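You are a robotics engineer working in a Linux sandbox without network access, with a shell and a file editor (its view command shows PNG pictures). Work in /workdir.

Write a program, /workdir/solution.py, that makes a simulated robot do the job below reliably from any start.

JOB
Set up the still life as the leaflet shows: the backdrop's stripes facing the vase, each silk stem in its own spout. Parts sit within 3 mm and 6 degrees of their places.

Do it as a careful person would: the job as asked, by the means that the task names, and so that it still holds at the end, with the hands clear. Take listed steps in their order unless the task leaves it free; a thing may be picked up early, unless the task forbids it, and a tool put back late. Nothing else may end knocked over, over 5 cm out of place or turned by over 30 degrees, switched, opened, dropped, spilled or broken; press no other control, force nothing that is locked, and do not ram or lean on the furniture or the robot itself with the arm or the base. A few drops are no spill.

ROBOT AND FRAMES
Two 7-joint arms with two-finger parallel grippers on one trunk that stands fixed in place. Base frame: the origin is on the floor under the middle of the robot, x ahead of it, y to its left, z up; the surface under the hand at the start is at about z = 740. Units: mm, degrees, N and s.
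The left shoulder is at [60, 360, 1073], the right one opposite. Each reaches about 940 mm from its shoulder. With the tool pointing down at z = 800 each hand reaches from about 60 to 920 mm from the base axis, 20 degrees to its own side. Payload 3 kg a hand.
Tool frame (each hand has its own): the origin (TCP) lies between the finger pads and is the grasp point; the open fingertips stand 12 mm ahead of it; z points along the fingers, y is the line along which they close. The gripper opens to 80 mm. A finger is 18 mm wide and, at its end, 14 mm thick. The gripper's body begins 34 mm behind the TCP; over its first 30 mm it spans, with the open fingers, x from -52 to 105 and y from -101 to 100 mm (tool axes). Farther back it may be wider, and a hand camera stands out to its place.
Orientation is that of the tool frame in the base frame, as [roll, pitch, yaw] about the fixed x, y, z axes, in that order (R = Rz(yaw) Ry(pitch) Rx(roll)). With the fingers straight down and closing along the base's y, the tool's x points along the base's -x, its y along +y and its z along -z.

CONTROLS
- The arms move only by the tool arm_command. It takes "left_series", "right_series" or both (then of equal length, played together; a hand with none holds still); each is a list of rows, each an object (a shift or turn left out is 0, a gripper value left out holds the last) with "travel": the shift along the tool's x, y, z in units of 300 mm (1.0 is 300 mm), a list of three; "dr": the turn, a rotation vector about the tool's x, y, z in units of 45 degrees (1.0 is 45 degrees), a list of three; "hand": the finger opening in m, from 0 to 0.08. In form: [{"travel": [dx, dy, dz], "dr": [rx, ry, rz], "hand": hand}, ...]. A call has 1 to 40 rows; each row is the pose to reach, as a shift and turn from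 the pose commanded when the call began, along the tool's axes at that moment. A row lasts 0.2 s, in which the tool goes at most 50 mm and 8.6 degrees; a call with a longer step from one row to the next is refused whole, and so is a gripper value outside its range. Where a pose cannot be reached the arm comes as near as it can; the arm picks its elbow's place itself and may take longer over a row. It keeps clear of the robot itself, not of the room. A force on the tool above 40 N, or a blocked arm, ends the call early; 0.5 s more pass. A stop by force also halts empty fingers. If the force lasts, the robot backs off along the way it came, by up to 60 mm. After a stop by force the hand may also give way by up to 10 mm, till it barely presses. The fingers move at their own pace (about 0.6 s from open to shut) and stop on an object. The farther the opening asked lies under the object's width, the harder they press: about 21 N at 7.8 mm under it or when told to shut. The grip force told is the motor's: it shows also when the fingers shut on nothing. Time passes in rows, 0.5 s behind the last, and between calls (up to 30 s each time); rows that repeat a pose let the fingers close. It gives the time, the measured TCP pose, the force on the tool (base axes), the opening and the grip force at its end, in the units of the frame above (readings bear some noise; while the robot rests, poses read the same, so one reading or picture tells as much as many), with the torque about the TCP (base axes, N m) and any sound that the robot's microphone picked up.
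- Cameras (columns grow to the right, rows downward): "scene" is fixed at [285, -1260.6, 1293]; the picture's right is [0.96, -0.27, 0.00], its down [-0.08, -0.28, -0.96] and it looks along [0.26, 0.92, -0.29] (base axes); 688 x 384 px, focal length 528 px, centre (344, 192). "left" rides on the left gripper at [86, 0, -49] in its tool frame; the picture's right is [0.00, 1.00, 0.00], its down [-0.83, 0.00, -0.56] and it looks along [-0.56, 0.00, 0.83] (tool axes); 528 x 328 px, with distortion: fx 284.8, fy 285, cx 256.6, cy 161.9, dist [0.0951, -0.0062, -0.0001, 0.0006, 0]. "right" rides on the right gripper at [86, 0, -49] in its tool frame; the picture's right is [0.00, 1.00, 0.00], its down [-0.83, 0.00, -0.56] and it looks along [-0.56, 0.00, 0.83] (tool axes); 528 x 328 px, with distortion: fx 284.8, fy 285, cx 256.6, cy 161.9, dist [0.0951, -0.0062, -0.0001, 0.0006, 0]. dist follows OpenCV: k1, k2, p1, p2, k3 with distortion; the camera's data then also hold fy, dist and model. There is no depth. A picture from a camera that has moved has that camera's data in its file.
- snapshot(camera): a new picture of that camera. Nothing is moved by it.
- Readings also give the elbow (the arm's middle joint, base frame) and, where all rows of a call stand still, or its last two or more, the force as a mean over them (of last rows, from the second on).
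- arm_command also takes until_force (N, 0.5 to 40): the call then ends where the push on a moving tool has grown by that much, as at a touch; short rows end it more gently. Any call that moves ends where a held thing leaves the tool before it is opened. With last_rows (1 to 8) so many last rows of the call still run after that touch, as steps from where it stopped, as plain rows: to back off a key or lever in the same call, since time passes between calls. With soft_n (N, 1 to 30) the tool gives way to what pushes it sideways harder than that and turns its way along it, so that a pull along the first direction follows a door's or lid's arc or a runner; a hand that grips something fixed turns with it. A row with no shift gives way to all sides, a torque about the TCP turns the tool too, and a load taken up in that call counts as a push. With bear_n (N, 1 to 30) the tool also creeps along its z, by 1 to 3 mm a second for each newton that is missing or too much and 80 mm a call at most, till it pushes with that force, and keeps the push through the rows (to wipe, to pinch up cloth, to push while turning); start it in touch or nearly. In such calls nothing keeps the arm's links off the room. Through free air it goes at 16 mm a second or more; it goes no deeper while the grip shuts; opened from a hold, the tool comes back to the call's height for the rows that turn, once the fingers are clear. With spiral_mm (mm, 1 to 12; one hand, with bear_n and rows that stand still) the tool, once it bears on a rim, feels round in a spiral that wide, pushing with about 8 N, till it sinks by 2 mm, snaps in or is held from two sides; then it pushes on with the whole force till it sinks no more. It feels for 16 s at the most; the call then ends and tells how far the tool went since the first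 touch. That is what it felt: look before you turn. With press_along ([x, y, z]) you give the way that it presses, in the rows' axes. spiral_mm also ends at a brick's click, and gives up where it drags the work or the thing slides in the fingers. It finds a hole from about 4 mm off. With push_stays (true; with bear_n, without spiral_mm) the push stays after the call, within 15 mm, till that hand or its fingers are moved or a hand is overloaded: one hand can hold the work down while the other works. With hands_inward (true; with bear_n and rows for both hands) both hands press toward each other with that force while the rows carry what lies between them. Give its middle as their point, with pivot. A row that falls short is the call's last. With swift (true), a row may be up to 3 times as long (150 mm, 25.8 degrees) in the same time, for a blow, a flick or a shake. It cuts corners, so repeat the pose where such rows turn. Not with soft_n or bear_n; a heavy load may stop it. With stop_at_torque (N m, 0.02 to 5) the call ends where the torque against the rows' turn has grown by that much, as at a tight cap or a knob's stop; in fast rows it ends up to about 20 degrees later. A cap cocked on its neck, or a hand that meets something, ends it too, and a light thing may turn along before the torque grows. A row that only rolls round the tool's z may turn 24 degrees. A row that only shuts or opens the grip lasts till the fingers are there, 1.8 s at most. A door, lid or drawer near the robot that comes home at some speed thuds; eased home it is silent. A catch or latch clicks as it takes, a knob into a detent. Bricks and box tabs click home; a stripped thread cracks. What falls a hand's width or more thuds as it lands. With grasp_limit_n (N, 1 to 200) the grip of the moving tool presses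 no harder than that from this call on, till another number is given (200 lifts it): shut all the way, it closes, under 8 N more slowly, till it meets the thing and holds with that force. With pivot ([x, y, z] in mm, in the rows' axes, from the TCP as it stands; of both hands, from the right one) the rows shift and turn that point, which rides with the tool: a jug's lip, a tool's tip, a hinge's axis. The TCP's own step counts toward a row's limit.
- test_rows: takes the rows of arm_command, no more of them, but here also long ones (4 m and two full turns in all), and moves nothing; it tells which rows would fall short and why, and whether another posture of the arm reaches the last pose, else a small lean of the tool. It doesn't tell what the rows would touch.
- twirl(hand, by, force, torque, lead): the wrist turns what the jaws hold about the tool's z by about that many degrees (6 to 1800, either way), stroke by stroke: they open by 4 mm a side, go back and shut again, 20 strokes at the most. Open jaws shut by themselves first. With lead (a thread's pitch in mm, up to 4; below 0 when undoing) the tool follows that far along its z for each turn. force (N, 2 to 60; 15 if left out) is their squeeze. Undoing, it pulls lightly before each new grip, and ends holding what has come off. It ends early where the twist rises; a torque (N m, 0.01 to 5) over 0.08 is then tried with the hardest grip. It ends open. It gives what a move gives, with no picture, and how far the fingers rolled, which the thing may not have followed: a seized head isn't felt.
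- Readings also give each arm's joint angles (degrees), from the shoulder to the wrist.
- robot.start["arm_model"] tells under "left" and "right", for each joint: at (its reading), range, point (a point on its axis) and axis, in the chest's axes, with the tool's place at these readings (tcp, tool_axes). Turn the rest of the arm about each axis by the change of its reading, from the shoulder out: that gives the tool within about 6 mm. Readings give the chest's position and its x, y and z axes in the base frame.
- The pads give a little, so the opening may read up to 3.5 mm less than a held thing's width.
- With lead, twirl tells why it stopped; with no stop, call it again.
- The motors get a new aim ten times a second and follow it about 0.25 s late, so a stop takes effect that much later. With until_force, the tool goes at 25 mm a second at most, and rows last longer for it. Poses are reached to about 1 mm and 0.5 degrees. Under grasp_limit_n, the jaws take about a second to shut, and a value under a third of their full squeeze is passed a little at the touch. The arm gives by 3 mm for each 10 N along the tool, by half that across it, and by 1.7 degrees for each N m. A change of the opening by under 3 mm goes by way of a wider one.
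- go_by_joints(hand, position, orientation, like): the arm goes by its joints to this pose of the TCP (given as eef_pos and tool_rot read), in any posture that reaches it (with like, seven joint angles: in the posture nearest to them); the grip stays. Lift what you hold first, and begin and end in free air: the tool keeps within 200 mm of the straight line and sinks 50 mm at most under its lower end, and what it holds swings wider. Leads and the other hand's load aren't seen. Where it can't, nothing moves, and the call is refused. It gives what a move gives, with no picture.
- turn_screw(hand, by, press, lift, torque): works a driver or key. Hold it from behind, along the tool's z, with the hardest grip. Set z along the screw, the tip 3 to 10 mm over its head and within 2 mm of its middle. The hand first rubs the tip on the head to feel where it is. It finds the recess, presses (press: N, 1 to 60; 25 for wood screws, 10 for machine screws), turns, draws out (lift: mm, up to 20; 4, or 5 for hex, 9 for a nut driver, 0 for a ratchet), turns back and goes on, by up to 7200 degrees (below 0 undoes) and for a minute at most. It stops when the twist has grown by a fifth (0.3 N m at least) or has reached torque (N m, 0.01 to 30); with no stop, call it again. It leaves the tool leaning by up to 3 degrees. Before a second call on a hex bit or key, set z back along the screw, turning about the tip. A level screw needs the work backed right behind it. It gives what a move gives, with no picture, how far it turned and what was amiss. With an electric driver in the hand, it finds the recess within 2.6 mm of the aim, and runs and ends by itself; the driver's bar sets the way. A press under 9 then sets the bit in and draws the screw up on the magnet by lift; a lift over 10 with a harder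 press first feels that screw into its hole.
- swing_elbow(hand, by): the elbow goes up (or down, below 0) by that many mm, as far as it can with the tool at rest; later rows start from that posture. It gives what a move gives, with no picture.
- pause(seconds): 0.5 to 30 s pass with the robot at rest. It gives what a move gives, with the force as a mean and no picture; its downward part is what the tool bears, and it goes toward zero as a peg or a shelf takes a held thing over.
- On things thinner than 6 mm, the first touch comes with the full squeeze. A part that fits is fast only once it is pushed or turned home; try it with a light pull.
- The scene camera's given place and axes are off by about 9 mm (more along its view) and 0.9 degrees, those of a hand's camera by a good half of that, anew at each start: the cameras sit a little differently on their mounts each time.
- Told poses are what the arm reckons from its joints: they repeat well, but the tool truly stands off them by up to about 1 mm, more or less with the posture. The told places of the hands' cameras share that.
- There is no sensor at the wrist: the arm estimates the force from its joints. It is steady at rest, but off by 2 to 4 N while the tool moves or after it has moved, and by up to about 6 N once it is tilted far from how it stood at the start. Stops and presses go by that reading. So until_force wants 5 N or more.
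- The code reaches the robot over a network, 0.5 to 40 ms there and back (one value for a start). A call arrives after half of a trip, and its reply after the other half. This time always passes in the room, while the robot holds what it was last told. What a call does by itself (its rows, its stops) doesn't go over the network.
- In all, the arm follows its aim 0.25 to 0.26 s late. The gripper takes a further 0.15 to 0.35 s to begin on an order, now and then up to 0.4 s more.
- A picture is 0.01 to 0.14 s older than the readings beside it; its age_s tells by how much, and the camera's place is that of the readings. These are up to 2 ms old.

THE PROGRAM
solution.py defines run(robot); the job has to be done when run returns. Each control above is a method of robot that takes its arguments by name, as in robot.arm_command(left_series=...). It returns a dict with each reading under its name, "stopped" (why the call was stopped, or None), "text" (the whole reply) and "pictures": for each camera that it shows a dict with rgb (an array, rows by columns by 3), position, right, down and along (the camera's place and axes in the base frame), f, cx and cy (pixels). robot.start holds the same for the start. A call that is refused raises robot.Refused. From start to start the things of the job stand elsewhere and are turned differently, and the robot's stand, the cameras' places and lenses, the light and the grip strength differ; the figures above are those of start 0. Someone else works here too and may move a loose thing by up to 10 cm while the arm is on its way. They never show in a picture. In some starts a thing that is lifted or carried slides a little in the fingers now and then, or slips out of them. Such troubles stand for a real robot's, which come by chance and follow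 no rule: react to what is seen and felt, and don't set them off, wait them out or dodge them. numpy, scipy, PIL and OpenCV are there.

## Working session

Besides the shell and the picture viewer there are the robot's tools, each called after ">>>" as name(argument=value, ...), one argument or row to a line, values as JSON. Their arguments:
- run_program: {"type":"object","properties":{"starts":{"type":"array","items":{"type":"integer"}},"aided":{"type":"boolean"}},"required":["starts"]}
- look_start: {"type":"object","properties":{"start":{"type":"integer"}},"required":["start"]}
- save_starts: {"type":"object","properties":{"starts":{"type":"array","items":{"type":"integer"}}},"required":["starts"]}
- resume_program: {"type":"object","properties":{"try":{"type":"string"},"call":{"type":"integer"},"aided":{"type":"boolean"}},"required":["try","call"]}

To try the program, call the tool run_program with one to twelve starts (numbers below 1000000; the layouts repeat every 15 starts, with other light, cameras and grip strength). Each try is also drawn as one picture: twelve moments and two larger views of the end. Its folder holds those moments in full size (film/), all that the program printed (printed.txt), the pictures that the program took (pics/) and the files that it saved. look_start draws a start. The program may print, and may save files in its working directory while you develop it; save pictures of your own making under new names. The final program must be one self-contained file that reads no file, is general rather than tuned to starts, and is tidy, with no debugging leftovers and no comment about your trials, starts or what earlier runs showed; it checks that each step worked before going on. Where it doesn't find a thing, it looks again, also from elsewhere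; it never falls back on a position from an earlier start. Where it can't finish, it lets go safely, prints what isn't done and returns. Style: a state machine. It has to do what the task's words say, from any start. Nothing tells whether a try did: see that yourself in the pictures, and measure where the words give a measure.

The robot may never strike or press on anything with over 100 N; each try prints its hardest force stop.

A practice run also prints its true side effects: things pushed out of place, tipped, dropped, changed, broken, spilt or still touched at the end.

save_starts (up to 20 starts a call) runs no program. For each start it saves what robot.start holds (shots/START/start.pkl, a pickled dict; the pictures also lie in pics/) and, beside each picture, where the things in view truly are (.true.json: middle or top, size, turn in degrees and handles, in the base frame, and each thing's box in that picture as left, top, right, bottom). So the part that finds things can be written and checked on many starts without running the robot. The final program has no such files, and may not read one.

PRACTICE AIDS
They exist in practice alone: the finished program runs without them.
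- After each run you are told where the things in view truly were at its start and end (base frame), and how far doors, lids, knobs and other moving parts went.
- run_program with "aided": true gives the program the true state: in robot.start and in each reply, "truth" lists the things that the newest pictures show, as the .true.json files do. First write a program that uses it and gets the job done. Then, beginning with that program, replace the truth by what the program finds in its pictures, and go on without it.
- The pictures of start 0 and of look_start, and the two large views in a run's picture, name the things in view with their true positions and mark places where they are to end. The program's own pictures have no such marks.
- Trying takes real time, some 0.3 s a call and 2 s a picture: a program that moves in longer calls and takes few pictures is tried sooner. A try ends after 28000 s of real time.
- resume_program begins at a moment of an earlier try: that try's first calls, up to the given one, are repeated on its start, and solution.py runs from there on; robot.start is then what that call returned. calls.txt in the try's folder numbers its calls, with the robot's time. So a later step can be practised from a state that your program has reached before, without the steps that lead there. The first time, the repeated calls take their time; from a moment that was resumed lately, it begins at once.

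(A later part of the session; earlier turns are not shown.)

```bash
cd /workdir/dev; cat src/c_view.py
```

```text
# ---------------------------------------------------------------- pictures and model fitting

# Hues: shares of red over green and of green over blue, the distances at which they fade, pixels to grow by.
HUES = {"rose": (0.25, -0.08, 0.07, 0.11, 0), "poppy": (0.28, 0.18, 0.08, 0.14, 0), "daisy": (0.08, 0.27, 0.05, 0.1, 1),
        "fern": (-0.19, 0.17, 0.07, 0.12, 0), "sprig": (-0.065, 0.3, 0.06, 0.11, 0), "china": (0.004, 0.008, 0.016, 0.03, 0)}


def ramp(x, zero, one):
    return np.clip((x - zero) / (one - zero), 0, 1)


class View:
    """One picture with its camera. Colours are balanced so that the stage is neutral."""

    def __init__(self, picture, mount=np.eye(4), white=np.ones(3)):
        self.raw = picture["rgb"].astype(np.float32)
        self.white = np.asarray(white, np.float32)
        self.told = pose(picture["position"], axes(picture["along"], np.array(picture["right"], float)))
        self.T = self.told @ mount
        self.f = np.array([picture["f"], picture.get("fy", picture["f"])])
        self.centre = np.array([picture["cx"], picture["cy"]])
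        self.dist = np.array(picture.get("dist", np.zeros(5)), float)
        self.size = np.array(self.raw.shape[1::-1])
        self.open_to = np.full(self.raw.shape[:2], 1e4, np.float32)
        self.channels = {}

    @property
    def eye(self):
        return self.T[:3, 3]

    def carried(self, motion):
        """The same picture as a view of a thing that has made this motion since."""
        view = copy.copy(self)
        view.T = motion @ self.T
        return view

    def depth(self, points):
        return (points - self.eye) @ self.T[:3, 2]

    def project(self, points):
        c = (np.asarray(points, float) - self.eye) @ self.T[:3, :3]
        z = np.maximum(c[..., 2], 1.0)
        x, y = c[..., 0] / z, c[..., 1] / z
        r = np.minimum(x * x + y * y, 2.0)
        k1, k2, p1, p2, k3 = self.dist
        g = 1 + r * (k1 + r * (k2 + r * k3))
        bent = [x * g + 2 * p1 * x * y + p2 * (r + 2 * x * x), y * g + p1 * (r + 2 * y * y) + 2 * p2 * x * y]
        return np.stack(bent, -1) * self.f + self.centre

    def rays(self, pixels):
        K = np.array([[self.f[0], 0, self.centre[0]], [0, self.f[1], self.centre[1]], [0, 0, 1]])
        flat = cv2.undistortPoints(np.asarray(pixels, float).reshape(-1, 1, 2), K, self.dist).reshape(-1, 2)
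        return unit(np.c_[flat, np.ones(len(flat))] @ self.T[:3, :3].T)

    def at(self, image, pixels):
        return map_coordinates(image, [pixels[..., 1], pixels[..., 0]], order=1, mode="nearest")

    def shows(self, pixels, depth):
        """Which points lie in the picture with no known thing before them."""
        inside = ((pixels >= 2) & (pixels < self.size - 3)).all(-1) & (depth > 30)
        i = np.where(inside[..., None], pixels + 0.5, 0).astype(int)
        return inside & (self.open_to[i[..., 1], i[..., 0]] > depth)

    def sample(self, image, points):
        """The picture's values at these points, and which of them are in view."""
        pixels = self.project(points)
        i = np.clip(pixels + 0.5, 0, self.size - 1).astype(int)
        return image[i[..., 1], i[..., 0]], self.shows(pixels, self.depth(points))

    def hull(self, points, border):
        """The pixels that a convex thing covers."""
        points, mask = points[self.depth(points) > 5], np.zeros(self.open_to.shape, np.uint8)
        if len(points) > 2:
            hull = cv2.convexHull(np.clip(self.project(points), -3000, 3000).astype(np.int32))
            cv2.polylines(cv2.fillConvexPoly(mask, hull, 1), [hull], True, 1, 2 * border + 1)
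        return mask > 0

    def cover(self, blocks, spheres):
        """Notes how far the view is open before it meets these blocks and balls."""
        rays = self.rays(lattice((0, 0), self.size - 1, 3))
        reach = np.full(len(rays), 1e4)
        for T, half, _ in blocks:
            start, way = apply(inv(T), self.eye), rays @ T[:3, :3] + 1e-9
            one, two = (-half - start) / way, (half - start) / way
            enter, leave = np.minimum(one, two).max(1), np.maximum(one, two).min(1)
            reach = np.where((enter < leave) & (enter > 0), np.minimum(reach, enter + 14), reach)
        reach = (reach * (rays @ self.T[:3, 2])).reshape(-(-(self.size[0] - 1) // 3) + 1, -1).T
        self.open_to = np.minimum(self.open_to, cv2.resize(cv2.dilate(reach.astype(np.float32), None), tuple(self.size)))
        depth = self.depth(spheres[:, :3])
        for k in np.nonzero(depth > spheres[:, 3] + 10)[0]:
            middle = np.clip(self.project(spheres[k, :3]), -3000, 3000).astype(int)
            mask = cv2.circle(np.zeros(self.open_to.shape, np.uint8), middle.tolist(),
                              int(self.f[0] * spheres[k, 3] / depth[k] + 2), 1, -1)
            np.minimum(self.open_to, depth[k] - spheres[k, 3], out=self.open_to, where=mask > 0)

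    def channel(self, name):
        """A picture of how much each pixel has of one colour, little changed by shade."""
        if name not in self.channels:
            r, g, b = cv2.GaussianBlur(self.raw / self.white, (0, 0), 0.6).transpose(2, 0, 1)
            total = r + g + b + 30
            if name in HUES:
                red, yellow, near, far, grown = HUES[name]
                image = ramp(np.hypot((r - g) / total - red, (g - b) / total - yellow), far, near)
                self.channels[name] = cv2.dilate(image, None, iterations=grown)
            else:
                self.channels[name] = {
                    "dark": lambda: -0.3 * np.log(total),
                    "white": lambda: 0.3 * np.log((np.minimum(np.minimum(r, g), b) + 20) / (np.median(b) + 20)),
                    "blue": lambda: (b - (r + g) / 2) / total,
                    "green": lambda: (g - np.maximum(r, b)) / total,
                    "lime": lambda: (g - (r + b) / 2) / total,
                    "yellow": lambda: (np.minimum(r, g) - b) / total,
                    "stalk": lambda: ramp(cv2.dilate(self.channel("green"), None), 0.01, 0.045),
                    "glaze": lambda: ramp(self.channel("blue"), 0.08, 0.16),
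                }[name]()
        return self.channels[name]


class Shape:
    """A part's looks: convex pieces whose outline shows in one colour, and marks on it.

    A mark is (points, colour, width, facing): a band of that width, or with width 0 an edge
    with the colour on its left as seen from the side it faces.
    """

    def __init__(self, pieces, colour, marks=(), step=4.0):
        self.pieces, self.colour, self.marks, self.step = pieces, colour, marks, step

    def outline(self, view, T):
        """Points on the outline, with the outward direction in the picture."""
        hulls, found = [], []
        for piece in self.pieces:
            points = apply(T, piece)
            pixels = view.project(points)
            order = cv2.convexHull(pixels.astype(np.float32), returnPoints=False)[:, 0]
            ring = points[np.r_[order, order[0]]]
            hulls.append(np.cross(ring[:-1] - view.eye, ring[1:] - view.eye))
            run = np.r_[0, np.cumsum(norm(np.diff(ring, axis=0)))]
            stops = np.arange(self.step / 2, run[-1], self.step)
            k = np.searchsorted(run, stops) - 1
            along = unit(ring[k + 1] - ring[k])
            found.append((ring[k] + along * (stops - run[k])[:, None], along))
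        points, along = (np.concatenate(x) for x in zip(*found))
        sight = points - view.eye
        beside = sight + 0.4 * unit(np.cross(along, sight))
        covered = np.any([(beside @ planes.T > 0).all(1) for planes in hulls], axis=0)
        return points[~covered], -along[~covered]

    def features(self, view, T):
        if self.pieces:
            yield (*self.outline(view, T), self.colour, 0)
        for points, colour, width, facing in self.marks:
            points, along = apply(T, points[0]), points[1] @ T[:3, :3].T
            seen = unit(view.eye - points) @ (T[:3, :3] @ facing) > 0.2
            yield points[seen], along[seen], colour, width


class Rod(Shape):
    """A green stem along z between two heights, with some leaf blades. Its ends count if they are its true ends."""

    def __init__(self, low, high, tip=False, neck=False, blades=()):
        super().__init__(blades, "lime", step=3)
        self.heights = np.arange(low + 2, high - 1, 2.0)
        self.ends = [(low, -1)] * tip + [(high, 1)] * neck

    def features(self, view, T):
        axis = T[:3, 2]
        middles = T[:3, 3] + self.heights[:, None] * axis
        side = STEM_RADIUS * unit(np.cross(axis, middles - view.eye))
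        points, along = [middles + side, middles - side], [-axis + 0 * side, axis + 0 * side]
        for height, outward in self.ends:
            sight = unit(T[:3, 3] + height * axis - view.eye)
            side = unit(np.cross(axis, sight))
            if outward < 0 or sight @ axis > -0.35:
                rim = 1.6 * np.sign(sight @ axis) * np.cross(side, axis) * (outward < 0)
                points.append(T[:3, 3] + height * axis + rim + np.linspace(-0.6, 0.6, 4)[:, None] * side)
                along.append(np.tile(outward * side, (4, 1)))
        yield np.concatenate(points), np.concatenate(along), "green", 0
        yield from super().features(view, T)


def curve(*strands):
    """Points along some polylines, with their directions."""
    return (np.concatenate([(s[1:] + s[:-1]) / 2 for s in strands]),
            np.concatenate([unit(np.diff(s, axis=0)) for s in strands]))


def loop(points):
    return np.r_[points, points[:1]]


def feel_edges(view, points, along, colour, width, reach):
    """Looks across each model point for its edge or band, up to reach pixels away.

    Returns the points in view, the pixels' change across the edge per mm, the offsets and strengths.
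    """
    pixels = view.project(points)
    seen = view.shows(pixels, view.depth(points))
    points, along, pixels = points[seen], along[seen], pixels[seen]
    tangent = unit(view.project(points + 0.1 * along) - pixels)
    normal = np.c_[-tangent[:, 1], tangent[:, 0]]
    slope = np.stack([((view.project(points + 0.1 * e) - pixels) * normal).sum(1) for e in np.eye(3)], 1) / 0.1
    steps = np.arange(-reach - 0.5, reach + 0.6, 0.5)
    spots = pixels[:, None] + steps[None, :, None] * normal[:, None]
    image = view.channel(colour)

    def profile(offset):
        at = spots + (normal * np.reshape(offset, (-1, 1)))[:, None]
        return sum(view.at(image, at + s * tangent[:, None]) for s in (-1, 0, 1)) / 3

    if width:
        half = np.maximum(width / 2 * norm(slope), 0.9)
        fall, rise = profile(half - 1) - profile(half + 1), profile(1 - half) - profile(-half - 1)
        response = (fall + rise) / 2 - 0.25 * abs(fall - rise)
    else:
        response = profile(-1) - profile(1)
    response = response * view.shows(spots, view.depth(points)[:, None] - 30 * (view.depth(points)[:, None] > 90))
    best = np.argmax((response * (1 - 0.4 * (steps / (reach + 0.5)) ** 2))[:, 1:-1], 1) + 1
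    a, b, c = (response[np.arange(len(points)), best + k] for k in (-1, 0, 1))
    bend = np.minimum(a + c - 2 * b, -1e-9)
    offset = steps[best] + 0.5 * np.clip((a - c) / (2 * bend), -1, 1)
    return points, slope, offset, np.maximum(b, 0)


def measure(shape, T, view, reach):
    found = [feel_edges(view, *feature, reach) for feature in shape.features(view, T)]
    weights = [np.minimum(f[3] / max(np.quantile(f[3], 0.5), 0.008), 1) ** 2 if len(f[3]) else f[3] for f in found]
    points, slope, offset, strength = (np.concatenate(x) for x in zip(*found))
    return points, slope, offset, np.concatenate(weights) * np.where(strength > 0.012, 1, 0.15)


def edges_met(shape, T, view):
    _, _, offset, weight = measure(shape, T, view, 2)
    return np.sum((abs(offset) < 1.0) & (weight > 0.15))


def fit(shape, T, views, spread, reaches=(8, 5, 3, 2, 2), wobble=0.0, mount=None):
    """Moves a shape from T onto its edges in the views; returns its pose and the share of edges met.

    spread: how far it may be off, along and about its own axes. wobble: how far each camera may be
    off its told place; the views are corrected. mount: how far all may be off alike on their mount.
    """
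    sway = [wobble] * 3 + [wobble / 6] * 3
    sigma = np.maximum(np.r_[spread, np.zeros(6) if mount is None else mount, sway * len(views)], 1e-4)
    x = np.zeros(len(sigma))
    start, placed, share = T, [v.T for v in views], 0.0
    for reach in reaches:
        rows, offsets, weights = [], [], []
        for k, view in enumerate(views):
            points, slope, offset, weight = measure(shape, T, view, reach)
            J = np.zeros((len(points), len(x)))
            for first, frame, sign in ((0, T, 1), (6, view.T, -1), (12 + 6 * k, view.T, -1)):
                J[:, first:first + 3] = sign * slope @ frame[:3, :3]
                J[:, first + 3:first + 6] = sign * np.radians(np.cross(points - frame[:3, 3], slope) @ frame[:3, :3])
            rows.append(J), offsets.append(offset), weights.append(weight)
        J, offset, weight = np.concatenate(rows), np.concatenate(offsets), np.concatenate(weights)
        if len(J) < 8:
            return T, 0.0
        step = np.zeros(len(x))
        for scale in np.geomspace(reach, reach / 5, 5):
            w = weight / (1 + ((offset - J @ step) / scale) ** 2) ** 2 / (0.5 + scale) ** 2
            step = np.linalg.solve((J.T * w) @ J + np.diag(sigma ** -2.0), (J.T * w) @ offset - x / sigma ** 2)
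        x += step
        moves = [pose(m[:3], from_rotvec(m[3:])) for m in x.reshape(-1, 6)]
        T = start @ moves[0]
        for view, before, move in zip(views, placed, moves[2:]):
            view.T = before @ moves[1] @ move
        share = float(np.mean((abs(offset - J @ step) < 1.0) & (weight > 0.15)))
    if mount is not None:
        return T, share, moves[1]
    return T, share


def evidence(views, poses, probes):
    """For each pose, how well the colours at its probe points bear it out. A probe is (points, colour, weight)."""
    poses, score = np.asarray(poses), np.zeros(len(poses))
    for points, colour, weight in probes:
        places = points @ poses[:, :3, :3].transpose(0, 2, 1) + poses[:, None, :3, 3]
        middles = places.mean(1)
        total, count = np.zeros(places.shape[:2]), np.zeros(places.shape[:2])
        for view in views:
            near = (abs(view.project(middles) - view.centre) < view.size / 2 + 90).all(1)
            values, seen = view.sample(view.channel(colour), places[near])
            total[near] += values * seen
            count[near] += seen
        score = score + weight * (total / (count + 0.5)).mean(1)
    return score


def peaks(poses, scores, count, apart):
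    """The best poses that keep apart from each other."""
    scores, best = scores.copy(), []
    while len(best) < count and scores.max() > 0:
        best.append(poses[np.argmax(scores)])
        scores[norm(poses[:, :3, 3] - best[-1][:3, 3]) < apart] = 0
    return best


def spread_out(frame, low, high, step, yaws=(0,)):
    """Upright poses all over a box."""
    places = lattice(low, high, step)
    poses = np.repeat(np.array([pose(R=turn(Z, yaw)) for yaw in yaws])[:, None], len(places), 1)
    poses[:, :, :3, 3] = places
    return frame @ poses.reshape(-1, 4, 4)
```

```bash
cd /workdir/dev; cat src/d_parts.py src/e_find.py
```

```text
# ---------------------------------------------------------------- the parts

# The stage's frame: the middle of its top, x toward the slot, y to the left, z up.
STAGE_HEIGHT = 768.0
BOARD_LEVEL, TABLE_LEVEL, RAIL_TOP = -16.0, -28.0, 22.0
STEM_RADIUS, SPOUT_DEPTH = 2.2, 29.0
RING = pose((-22, 0, 0))
SLOT = pose((58, 0, 0))
HOLDER = pose((-50, 335.5, BOARD_LEVEL), turn(Z, 90) @ turn(Y, 2))
RACK_HOLES = np.array([(x, 225, -12) for x in (70, 10, -50, -110, -170)], float)
BOARD = ((-220, -380, -30), (120, 380, BOARD_LEVEL))
PLINTH = ((-75, -140, -20), (75, 140, 0))
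ON_TABLE = [BOARD, PLINTH, ((50, -136, 0), (67, 136, RAIL_TOP)), ((-46, -40, 0), (2, 40, 5)),
            ((-200, 200, -20), (100, 250, 24)), ((-188, 326, -20), (88, 346, 8))]
ROOM = [((-262, -502, -100), (450, 1600, TABLE_LEVEL)), ((-390, 503, -100), (450, 1600, TABLE_LEVEL)),
        ((-120, 700, -30), (450, 1600, 70)), ((200, 750, -30), (450, 1600, 260)), ((445, -2000, -800), (900, 2000, 1500))]
LEAFLET_LEAN = pose(R=turn(Y, 36))
ROBOT_BASE = block(np.eye(4), (-400, -560, 0), (240, 560, 745))
HALF_TURN = pose(R=turn(Z, 180))

# The lid's frame: the middle of its plug's underside, y along the row. A spout's: its mouth, z outward.
SPOUTS = {name: pose((0, side * y, z), turn(X, -side * lean)) for name, side, y, z, lean in (
    ("rose", 1, 0, 46.1, 0), ("daisy", 1, 23.5, 44.8, 18), ("poppy", -1, 23.5, 44.8, 18),
    ("sprig", -1, 44.2, 40.8, 36), ("fern", 1, 44.2, 40.8, 36))}


def stage_shape():
    lines = []
    for side, k in itertools.product((1, -1), range(-5, 6)):
        t = np.arange(-20, 20) * 0.17 + 0.08
        p = np.c_[45.8 + 45.5 * t, 9.9 + 44.95 * (k + side * t), 0 * t]
        plain = (abs(p[:, 0] + 14) < 56) & (abs(p[:, 1]) < 135) & (norm((p - RING[:3, 3]) / [36, 54, 1]) > 1)
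        lines += [p[i:i + 2] for i in np.nonzero(plain[1:] & plain[:-1])[0]]
    return Shape([corners((-75, -140, BOARD_LEVEL), (75, 140, 0)), corners((50, -135.5, 0), (66.3, 135.5, RAIL_TOP))],
                 "white", [(curve(*lines), "dark", 1, Z),
                           (curve(line((58, -125, 21), (58, 125, 21), 6)), "dark", 4, Z),
                           (curve(loop(apply(RING, oval(24.5, 40.6, 2.6, 48)))), "dark", 6, Z)], step=6)


STAGE = stage_shape()
LEAFLET = Shape([apply(LEAFLET_LEAN, corners((0, -210, 0), (0.5, 210, 328)))], "white", step=8)


class Grip:
    """A family of holds, each a tool pose in a part's frame with a cost, less those that come too near some blocks.

    The fingers come and go at opening; they are told squeeze, and then have to read within width.
    """

    def __init__(self, holds, opening, width, squeeze=0, blocks=None, hand=None):
        self.opening, self.width, self.squeeze = opening, width, squeeze
        self.holds, self.costs = (np.array(x, float) for x in zip(*holds))
        if blocks:
            room = Space(blocks).hand_room(self.holds, hand_balls(opening) if hand is None else hand)
            self.holds, self.costs = self.holds[room > 1.5], (self.costs + 2 * np.maximum(0, 6 - room))[room > 1.5]


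class Part:
    """A loose part, all in its own frame.

    shape, probes: its looks. boxes: its bulk, as (low, high, rounding). twins: turns that leave it alike.
    grips: the first takes it to its seat; the others serve only to put it aside.
    base, seat: what it belongs on, and where. entry: the poses that lead into the seat, with at most push newtons.
    foot: the points to be watched meanwhile, best from this distance and elevation. rest: how it is laid down.
    """

    twins, rest, peek, push = [np.eye(4), HALF_TURN], pose(1.5 * Z), np.zeros(3), 7

    def __init__(self, height):
        self.middle = height / 2 * Z
        self.balls = np.concatenate([balls(lattice(low, high, max(1.2 * r, 4 if low[:2] == high[:2] else 18)), r)
                                     for low, high, r in self.boxes])
        self.seated_shape = self.shape

    def blocks(self, T=np.eye(4)):
        return [block(T, *box) for box in self.boxes]

    def balls_at(self, T):
        return np.c_[apply(T, self.balls[:, :3]), self.balls[:, 3]]

    def misfit(self, T, seat):
        """How far and by how many degrees it is off a seat."""
        return min((gap(T @ twin, seat) for twin in self.twins), key=lambda off: off[1])


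class Backdrop(Part):
    """Its frame: the middle of its lower edge, with the stripes facing -x. It enters the slot corner first."""

    base, seat, twins, rest, peek = "stage", SLOT, [np.eye(4)], None, -45 * X
    boxes = [((0, -128, 2), (0, 128, 248), 2)]
    foot, watching, push = lattice((-4, -125, 30), (-4, 125, 130), 125), (300, 25), 12
    entry = [pose((0, 130 - inward, height), turn(X, -tilt)) @ pose(-130 * Y)
             for inward, height, tilt in ((3, 29, 2), (3, 15, 2), (-0.7, 15, 2), (-0.7, 15, 0), (0, 10, 0), (0, 0.3, 0))]

    def __init__(self):
        face = [(-1.5, 130, 24), (-1.5, -130, 24), (-1.5, -130, 250), (-1.5, 130, 250), (-1.5, 130, 24)]
        edges = [line(a, b, 8) for a, b in zip(face[1:], face[2:])] + [line((-1.5, 130, 0), (-1.5, -130, 0), 8)]
        for y in (-92.7, -30.9, 30.9, 92.7):
            edges += [line((-1.5, y + 10.7, 4), (-1.5, y + 10.7, 246), 12), line((-1.5, y - 10.7, 246), (-1.5, y - 10.7, 4), 12)]
        self.shape = Shape([], "", [(curve(*edges), "yellow", 0, -X)])
        self.probes = [(lattice((-2, -124, 50), (-2, 124, 236), 62), "daisy", 1.6),
                       (lattice((-2, -93, 50), (-2, 93, 236), 62), "daisy", -1)]
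        super().__init__(250)
        holds = [(pose((0, y, z), turn(X, -lean) @ axes(-Z, side * Y)), 0.4 * y + 1.5 * (z - 228) + 0.3 * lean)
                 for y, z, lean, side in itertools.product((0, 30, 60, 90), (228, 234), (0, 15, 25, 35), (1, -1))]
        self.grips = [Grip(holds, 22, (1.2, 4.5), blocks=self.blocks(pose(2 * Z)), hand=PALM)]


class Vase(Part):
    """Its frame: the middle of its foot, y along its length. The fingers hold it from inside."""

    base, seat, entry = "stage", RING, [pose(11 * Z), pose(0.3 * Z)]
    grips = [Grip([(pose(84 * Z, TOOL_DOWN), 0)], 12, (34, 56), squeeze=80)]
    foot, watching = lattice((-15, -35, 15), (-15, 35, 70), 35), (260, 25)
    boxes = [((0, -18, 18), (0, 18, 24), 18), ((0, -28, 40), (0, 28, 60), 27.5), ((-12, -35, 78), (12, 35, 78), 10)]

    def __init__(self):
        rings = [oval(b, a, z) for z, a, b in ((0, 36, 18.5), (4, 36, 18.5), (10, 40.2, 20.2), (20, 47.2, 23.5),
                                               (30, 52.5, 26), (42, 55, 27.5), (55, 53.8, 26.8), (68, 50.6, 25),
                                               (78, 45.3, 22.2), (88, 45.1, 22))]
        self.shape = Shape([np.r_[a, b] for a, b in zip(rings, rings[1:])], "blue",
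                           [(curve(loop(oval(17.9, 41.1, 88, 64))), "dark", 0, Z)], step=3)
        self.probes = [(np.r_[oval(18, 44, 40, 10), oval(14, 36, 78, 8)], "glaze", 2), (oval(42, 70, 45, 16), "glaze", -1)]
        super().__init__(88)


class Lid(Part):
    """It is held by an outer spout, with the hand's body turned away from the backdrop."""

    base, seat, entry = "vase", pose(80.5 * Z), [pose(13 * Z), pose(0.3 * Z)]
    foot, watching = lattice((-18, -35, -5), (-18, 35, 35), 35), (220, 15)
    boxes = [((-14, -37, 7), (14, 37, 7), 7), ((0, -26, 20), (0, 26, 30), 6.5), ((0, -42, 36), (0, 42, 39), 7)]

    def __init__(self):
        tubes = [apply(S, np.r_[oval(6.6, 6.6, 0, 16), oval(6.6, 6.6, -35, 16)]) for S in SPOUTS.values()]
        bores = [(curve(loop(apply(S, oval(3, 3, -1.6, 10)))), "dark", 0, S[:3, 2]) for S in SPOUTS.values()]
        self.shape = Shape([np.r_[oval(23.4, 46.5, 7.3), oval(23.4, 46.5, 13.4)]] + tubes, "white", bores, step=2.5)
        inside, outside = np.r_[oval(15, 36, 13, 10), [apply(S, -8 * Z) for S in SPOUTS.values()]], oval(42, 66, 8, 16)
        self.probes = [(inside, "china", 1.6), (outside, "china", -1), (inside, "white", 2), (outside, "white", -2)]
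        super().__init__(46)
        others = [block(S, -30 * Z, -6.5 * Z, 6.5) for name, S in SPOUTS.items() if name != "fern"] + self.blocks()[:1]
        spare = [(SPOUTS["fern"] @ self.spout_hold(roll, lean), 15 + 0.2 * abs(lean))
                 for roll in range(-60, 61, 15) for lean in range(-80, 81, 20)]
        spare = Grip(spare, 20, (9, 17), blocks=others)
        middle = [(SPOUTS["rose"] @ self.spout_hold(0, lean), 10 + 0.3 * abs(lean)) for lean in range(-40, 41, 20)]
        self.grips = [Grip(self.both_ways([(SPOUTS["fern"] @ self.spout_hold(-45, 30), 0)]), 21, (9, 17)),
                      Grip(self.both_ways([*zip(spare.holds, spare.costs), *middle]), 20, (9, 17))]

    @staticmethod
    def spout_hold(roll, lean):
        R = turn(Z, roll) @ axes(-Z, Y) @ turn(Y, lean)
        return pose(-R @ (-1.5, 0, 1), R)

    @staticmethod
    def both_ways(holds):
        mirror = np.diag([1.0, -1, 1, 1])
        return [(g @ half, cost) for hold, cost in holds for g in (hold, mirror @ hold @ mirror) for half in Part.twins]


class Stem(Part):
    """A silk stem. Its frame: its tip, z toward its head."""

    base, entry, rest = "lid", [pose((SPOUT_DEPTH + 5) * Z), pose(0.5 * Z)], pose(4 * Z, turn(Y, 81))
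    foot, watching = line((SPOUT_DEPTH - 6) * Z, (SPOUT_DEPTH + 40) * Z, 10), (200, 10)

    def __init__(self, name, bare, length, head, probes, blades=()):
        self.bare, self.length, self.is_leaf = bare, length, bool(blades)
        self.seat = SPOUTS[name] @ pose(-SPOUT_DEPTH * Z)
        self.shape = Rod(0, bare, True, not blades, blades)
        self.boxes = [((0, 0, 2), (0, 0, bare), STEM_RADIUS), *head]
        self.probes = [(line(4 * Z, (bare - 4) * Z, 5), "stalk", 1), (line(-6 * Z, -14 * Z, 4), "stalk", -0.3), *probes]
        self.ends = [(line(Z, 5 * Z, 1), "stalk", 1), (line(-Z, -5 * Z, 1), "stalk", -1)]
        if not blades:
            self.ends += [(bare * Z - 1.2 * points, colour, weight) for points, colour, weight in self.ends]
        super().__init__(length)
        self.seated_shape = Rod(SPOUT_DEPTH + 2, bare, False, not blades, blades)

    @staticmethod
    def holds(heights, rolls, leans, depths, turns=(0,)):
        """Holds from the side, with the stem so deep between the fingertips. Unturned, the camera is toward its tip."""
        for height, roll, lean, depth, turned in itertools.product(heights, rolls, leans, depths, turns):
            R = turn(Z, roll) @ axes(X, -Z) @ turn(Y, lean) @ turn(Z, turned)
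            yield pose(height * Z - (12 - depth) * R[:, 2], R), 0.35 * (11 - depth) ** 2

    def stalk_grip(self, holds):
        return Grip(holds, 11, (1.8, 6.5), blocks=self.blocks()[1:])


class Flower(Stem):
    twins = [pose(R=turn(Z, roll)) for roll in range(0, 360, 6)]

    def __init__(self, name, bare, length, head, probes):
        super().__init__(name, bare, length, [((0, 0, bare + 4), (0, 0, bare + 8), 4.5), head], probes)
        low = self.holds((51, 58, 65, 72), (0,), (0, 10, 20), (3, 4.5, 7, 10))
        anywhere = self.holds(range(bare - 5, 12, -6), (0,), range(-36, 37, 12), (3, 5, 9), (0, 180))
        across_head = self.holds([head[0][2]], (0,), range(-36, 37, 12), (7,), range(0, 360, 20))
        self.grips = [
            self.stalk_grip([(g, cost + 0.3 * (g[2, 3] - 50) + 25 * abs(g[2, 2] + 0.2)) for g, cost in low]),
            self.stalk_grip([(g, cost + 0.1 * abs(g[2, 3] - 0.6 * bare) + 15 * abs(g[2, 2])) for g, cost in anywhere]),
            Grip([(g, 50 + 40 * abs(g[2, 1])) for g, _ in across_head], 60, (20, 54), blocks=self.blocks()[:2])]

    def misfit(self, T, seat):
        return norm(T[:3, 3] - seat[:3, 3]), angle(T[:3, 2], seat[:3, 2])


class Leaf(Stem):
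    """Its blade spreads along y."""

    def __init__(self, name, bare, length, outlines, boxes, inside):
        blades = [np.array([(x, side * y, z) for y, z in outline for x in (-0.4, 0.4)])
                  for outline in outlines for side in (1, -1)]
        outside = [(13, bare - 20), (13, bare - 10), (12, length + 6), (30, bare + 30)]
        inside, outside = (np.array([(0, side * y, z) for y, z in points for side in (1, -1)]) for points in (inside, outside))
        super().__init__(name, bare, length, [((0, -y, low), (0, y, high), 2.5) for y, low, high in boxes],
                         [(inside, name, 1), (outside, name, -0.7)], blades)
        self.rest = pose(4 * Z, turn(Y, 90))
        rolls = [side * roll for side in (1, -1) for roll in range(35, 71, 5)]
        standing = self.holds((55, 60, 64), rolls, (10, 17, 24), (9,), (180,))
        lying = self.holds((54, 60, 66), range(-30, 31, 15), (0, 12, 24), (3, 5, 9))
        self.grips = [self.stalk_grip([*standing, *lying]),
                      self.stalk_grip(self.holds(range(20, 70, 12), range(-75, 90, 15), (-24, 0, 24), (3, 9), (0, 180)))]


def bloom(name, bare):
    points = np.r_[line((bare + 12) * Z, (bare + 30) * Z, 5), oval(11, 11, bare + 24, 6)]
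    return Flower(name, bare, bare + 35, ((-5.5, -5.5, bare + 22), (5.5, 5.5, bare + 22), 14), [(points, name, 1)])


# In the leaflet's order.
PARTS = {
    "backdrop": Backdrop(),
    "vase": Vase(),
    "lid": Lid(),
    "rose": bloom("rose", 100),
    "daisy": Flower("daisy", 130, 148, ((-14, -14, 143), (14, 14, 143), 6.5),
                    [(line(133 * Z, 141 * Z, 2), "daisy", 1), (line(136 * Z, 150 * Z, 4), "stalk", -0.3)]),
    "poppy": bloom("poppy", 120),
    "sprig": Leaf("sprig", 78, 155,
                  [[(1, z), (10, z), (18, z + 5), (22, z + 14), (22, z + 23), (12, z + 21), (4, z + 13)] for z in (78, 101, 124)]
                  + [[(0, 124), (7.5, 138), (5, 147), (0, 154)]],
                  [(20, 81, 150)], [(12, 88), (12, 111), (12, 134), (3, 143)]),
    "fern": Leaf("fern", 82, 158, [[(0, 83), (10, 83.5), (19.5, 92), (12.5, 118), (6, 146), (0, 157)]],
                 [(20, 86, 108), (12, 108, 132), (5, 132, 155)], [(7, 87), (13, 90), (9, 102), (7, 118), (3, 138)]),
}
STEMS = list(SPOUTS)


# ---------------------------------------------------------------- finding things in pictures

def rim(low, high, step):
    """Points round a level rectangle."""
    points = lattice(low, high, step)
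    return points[np.isclose(points[:, :2], low[:2]).any(1) | np.isclose(points[:, :2], high[:2]).any(1)]


def find_stage(view):
    probes = [(rim((-66, -130, 0), (40, 130, 0), 35), "white", 1),
              (rim((-100, -165, BOARD_LEVEL), (108, 165, BOARD_LEVEL), 40), "white", -0.7),
              (apply(RING, oval(24.5, 40.6, 2.6, 16)), "white", -0.3)]
    poses = spread_out(pose((0, 0, STAGE_HEIGHT)), (480, -300, 0), (900, 300, 0), 8, (-10, 0, 10))
    for guess in peaks(poses, evidence([view], poses, probes), 4, 30):
        T, share = fit(STAGE, guess, [view], (15, 15, 6, 0.5, 0.5, 6), (12, 8, 5, 3, 2, 2))
        if share > 0.45:
            return pose((*T[:2, 3], STAGE_HEIGHT), axes(Z, T[:3, 0]))
    return None


def find_leaflet(views, stage):
    inside = np.r_[line((0, -200, 5), (0, 200, 5), 25), line((0, 204, 5), (0, 204, 120), 25)]
    probes = [(apply(LEAFLET_LEAN, inside), "white", 1),
              (np.r_[line((-9, -200, 0), (-9, 200, 0), 25), line((-4, 222, 0), (40, 222, 0), 9)], "white", -1)]
    poses = spread_out(stage, (130, -310, TABLE_LEVEL), (260, -200, TABLE_LEVEL), 5, range(-10, 11, 2))
    guess = poses[np.argmax(evidence(views, poses, probes))]
    T, share = fit(LEAFLET, guess, views, (6, 10, 0, 0, 0, 2), (6, 4, 3, 2))
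    return T if share > 0.2 else None


def views_of(views, T, part, count=5):
    """The nearest few views that show a part."""
    points = apply(T, part.balls[:, :3])
    shown = [(view.shows(view.project(points), view.depth(points)).mean(), view) for view in views]
    shown = [(norm(view.eye - points.mean(0)) / share, k, view) for k, (share, view) in enumerate(shown) if share > 0.3]
    return [view for *_, view in sorted(shown)[:count]]


def refit(part, T, views, loose=3.0, shape=None, wobble=0.7):
    """A part's pose as the views show it, if it is about at T; else None."""
    spread = [loose] * 5 + [0 if isinstance(part, Flower) else 2 * loose]
    wobble *= len(views) > 1
    T, share = fit(shape or part.shape, T, views, spread, (12, 8, 5, 3, 2, 2), wobble)
    if isinstance(part, Stem) and shape is None:
        shifts = np.arange(-24.0, 25)
        scores = evidence(views, [T @ pose(s * Z) for s in shifts], part.ends) - 0.005 * abs(shifts)
        T, share = fit(part.shape, T @ pose(shifts[np.argmax(scores)] * Z), views, spread, (5, 3, 2, 2), wobble)
        if part.is_leaf:
            T, _ = fit(Rod(0, part.bare, tip=True), T, views, (1, 1, 1.5, 1, 1, 0), (3, 2, 2))
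    return T if share > 0.4 else None


def find_backdrop(views, stage):
    """In the holder or the slot, either way round."""
    part = PARTS["backdrop"]
    poses = np.array([stage @ place @ pose(y * Y) @ half for place in (HOLDER, SLOT)
                      for y in range(-100, 101, 4) for half in Part.twins])
    facing = [[view for view in views if unit(view.eye - apply(T, part.middle)) @ T[:3, 0] < -0.25] for T in poses]
    scores = [evidence(near, [T], part.probes)[0] for T, near in zip(poses, facing)]
    best = np.argmax(scores)
    near = views_of(facing[best], poses[best], part)
    return refit(part, poses[best], near, 4) if scores[best] > 0.5 and near else None


def standing(stage, low, high, step, yaws):
    """Upright poses all over a rectangle, each on the table, the board or the stage."""
    poses = spread_out(np.eye(4), (*low, TABLE_LEVEL), (*high, TABLE_LEVEL), step, yaws)
    for low, high in (BOARD, PLINTH):
        poses[((poses[:, :2, 3] > low[:2]) & (poses[:, :2, 3] < high[:2])).all(1), 2, 3] = high[2]
    return stage @ poses


def find_solid(name, views, stage, room, seat):
    """The vase or the lid: first the likely places, then the best fit among its turns at each."""
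    part, best = PARTS[name], (0.42, None)
    poses = standing(stage, (-270, -480), (340, 480), 12, (0, 60, 120))
    poses = np.array([*poses[room.distance(poses[:, :3, 3] + 30 * Z) > 15], *([] if seat is None else [seat])])
    tilts = [(0, 0, 0)] + [(0, 28, 0), (0, -28, 0), (16, 0, 0), (-16, 0, 0)] * (name == "lid")
    turns = [turn(Z, yaw) @ from_rotvec(tilt) for yaw in range(0, 180, 15) for tilt in tilts]
    for place in peaks(poses, evidence(views, poses, part.probes), 5, 60):
        near = views_of(views, place, part)
        poses = np.array([pose(place[:3, 3] + part.middle + by - R @ part.middle, R)
                          for R in turns for by in lattice((-10, -10, -6), (10, 10, 6), 7)])
        scores = evidence(near, poses, part.probes).reshape(len(turns), -1)
        for k in np.argsort(-scores.max(1))[:4] if len(near) > 1 and best[0] < 0.6 else ():
            guess = poses[k * scores.shape[1] + np.argmax(scores[k])]
            T, share = fit(part.shape, guess, [copy.copy(view) for view in near], (10, 10, 10, 12, 12, 12),
                           (10, 8, 6, 4, 3, 2, 2), wobble=0.7)
            if share > best[0] and evidence(near, [T], part.probes)[0] > 0.6:
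                best = share, T
    return best[1]


def strokes(view, known):
    """Straight green strokes that no known stem explains, each as the normal of its plane of sight and its end rays."""
    mask = (view.channel("green") > 0.018) & (view.open_to > 30)
    for name in set(known) & set(STEMS):
        for low, high, rounding in PARTS[name].boxes:
            mask &= ~view.hull(apply(known[name], corners(np.subtract(low, rounding), np.add(high, rounding))), 3)
    count, labels = cv2.connectedComponents(cv2.dilate(mask.astype(np.uint8), None, iterations=2))
    pixels, labels, found = np.argwhere(mask)[:, ::-1], labels[mask], []
    random = np.random.default_rng(0)
    for label in np.nonzero(np.bincount(labels, minlength=count) > 20)[0]:
        rays = view.rays(pixels[labels == label])
        for _ in range(3):
            if len(rays) < 20:
                break
            normals = unit(np.cross(*rays[random.integers(len(rays), size=(2, 60))]))
            off = abs(rays @ normals.T) * view.f[0]
            near = off[:, np.argmax((off < 2).sum(0) * (norm(normals) > 0.5))] < 5
            for _ in range(2):
                normal, way, _ = np.linalg.eigh(rays[near].T @ rays[near])[1].T
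                near = abs(rays @ normal) * view.f[0] < 4
            run = rays[near] @ way
            if len(run) > 12 and np.ptp(run) * view.f[0] > 14:
                found.append((view, normal, rays[near][[np.argmin(run), np.argmax(run)]]))
            rays = rays[abs(rays @ normal) * view.f[0] > 6]
    return found


def over_table(stage, point):
    x, y, z = apply(inv(stage), point)
    return -300 < x < 420 and -520 < y < 620 and -40 < z < 280


def green_lines(views, stage, known):
    """Lines in space along which the views agree on green: poses at their middles, z along them."""
    poses = []
    for (one, n1, rays1), (two, n2, rays2) in itertools.combinations([s for v in views for s in strokes(v, known)], 2):
        if one is two or norm(np.cross(n1, n2)) < 0.12:
            continue
        way = unit(np.cross(n1, n2))
        ends = np.array([a.eye + rays * ((b.eye - a.eye) @ n / (rays @ n + 1e-9))[:, None]
                         for a, rays, b, n in ((one, rays1, two, n2), (two, rays2, one, n1))])
        run = np.sort(ends @ way, axis=1)
        low, high = run[:, 0].max(), run[:, 1].min()
        middle = ends[0, 0] + way * ((low + high) / 2 - ends[0, 0] @ way)
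        if high - low > 20 and np.ptp(run) < 200 and over_table(stage, middle):
            poses.append(pose(middle, axes(way, -Z if abs(way[2]) < 0.95 else X)))
    if not poses:
        return []
    scores = evidence(views, poses, [(line(-25 * Z, 25 * Z, 5), "stalk", 1)])
    lines = []
    for k in np.argsort(-scores)[:200]:
        ends = apply(poses[k], [-20 * Z, 20 * Z])
        if scores[k] > 0.4 and all(norm(apply(inv(T), ends)[:, :2]).max() > 5 for T in lines):
            lines.append(poses[k])
    return lines[:24]


def find_stems(names, views, stage, known, seats):
    """Tries each stem in the rack's holes, in its seat and along the green lines, to see where it fits best."""
    lines, offers, found = green_lines(views, stage, known), [], {}
    for name in names:
        part = PARTS[name]
        rolls = range(0, 180, 30) if part.is_leaf else (0,)
        holes = [stage @ pose(hole) for hole in RACK_HOLES] + [seats[name]] * (seats[name] is not None)
        groups = [(0.3, [T @ pose(R=from_rotvec(tilt) @ turn(Z, roll)) for roll in rolls
                         for tilt in lattice((-2.5, -2.5, 0), (2.5, 2.5, 0), 2.5)]) for T in holes]
        groups += [(0, [T @ pose(R=turn(X, flip) @ turn(Z, roll)) @ pose(-s * Z) for flip in (0, 180) for roll in rolls
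                        for s in np.arange(8, part.length if part.is_leaf else part.bare, 3)]) for T in lines]
        for bonus, poses in groups:
            scores = evidence(views_of(views, poses[len(poses) // 4], part, 8), poses, part.probes)
            offers.append((scores.max() + bonus, name, poses[np.argmax(scores)], part.seated_shape if bonus else None))
    for score, name, T, shape in sorted(offers, key=lambda offer: -offer[0]):
        middle = apply(T, PARTS[name].bare / 2 * Z)
        taken = any(norm(apply(inv(K), middle) * [1, 1, 0]) < 3 and norm(apply(K, 70 * Z) - middle) < 80
                    for other, K in {**known, **found}.items() if other in STEMS)
        near = [copy.copy(view) for view in views_of(views, T, PARTS[name])]
        if score > 1.1 and name not in found and not taken and len(near) > 1:
            T = refit(PARTS[name], T, near, 3, shape)
            if T is not None:
                found[name] = T
    return found


def green_spots(views, stage, known):
    """Places at which some picture shows a stroke that is still unexplained, the longest first."""
    spots = []
    for view, _, rays in sorted((s for v in views for s in strokes(v, known)), key=lambda s: s[2][0] @ s[2][1]):
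        ray = rays.mean(0)
        spot = view.eye + ray * (STAGE_HEIGHT - view.eye[2]) / min(ray[2], -1e-3)
        if over_table(stage, spot) and all(norm(spot - other) > 90 for other in spots):
            spots.append(spot)
    return spots[:3]
```

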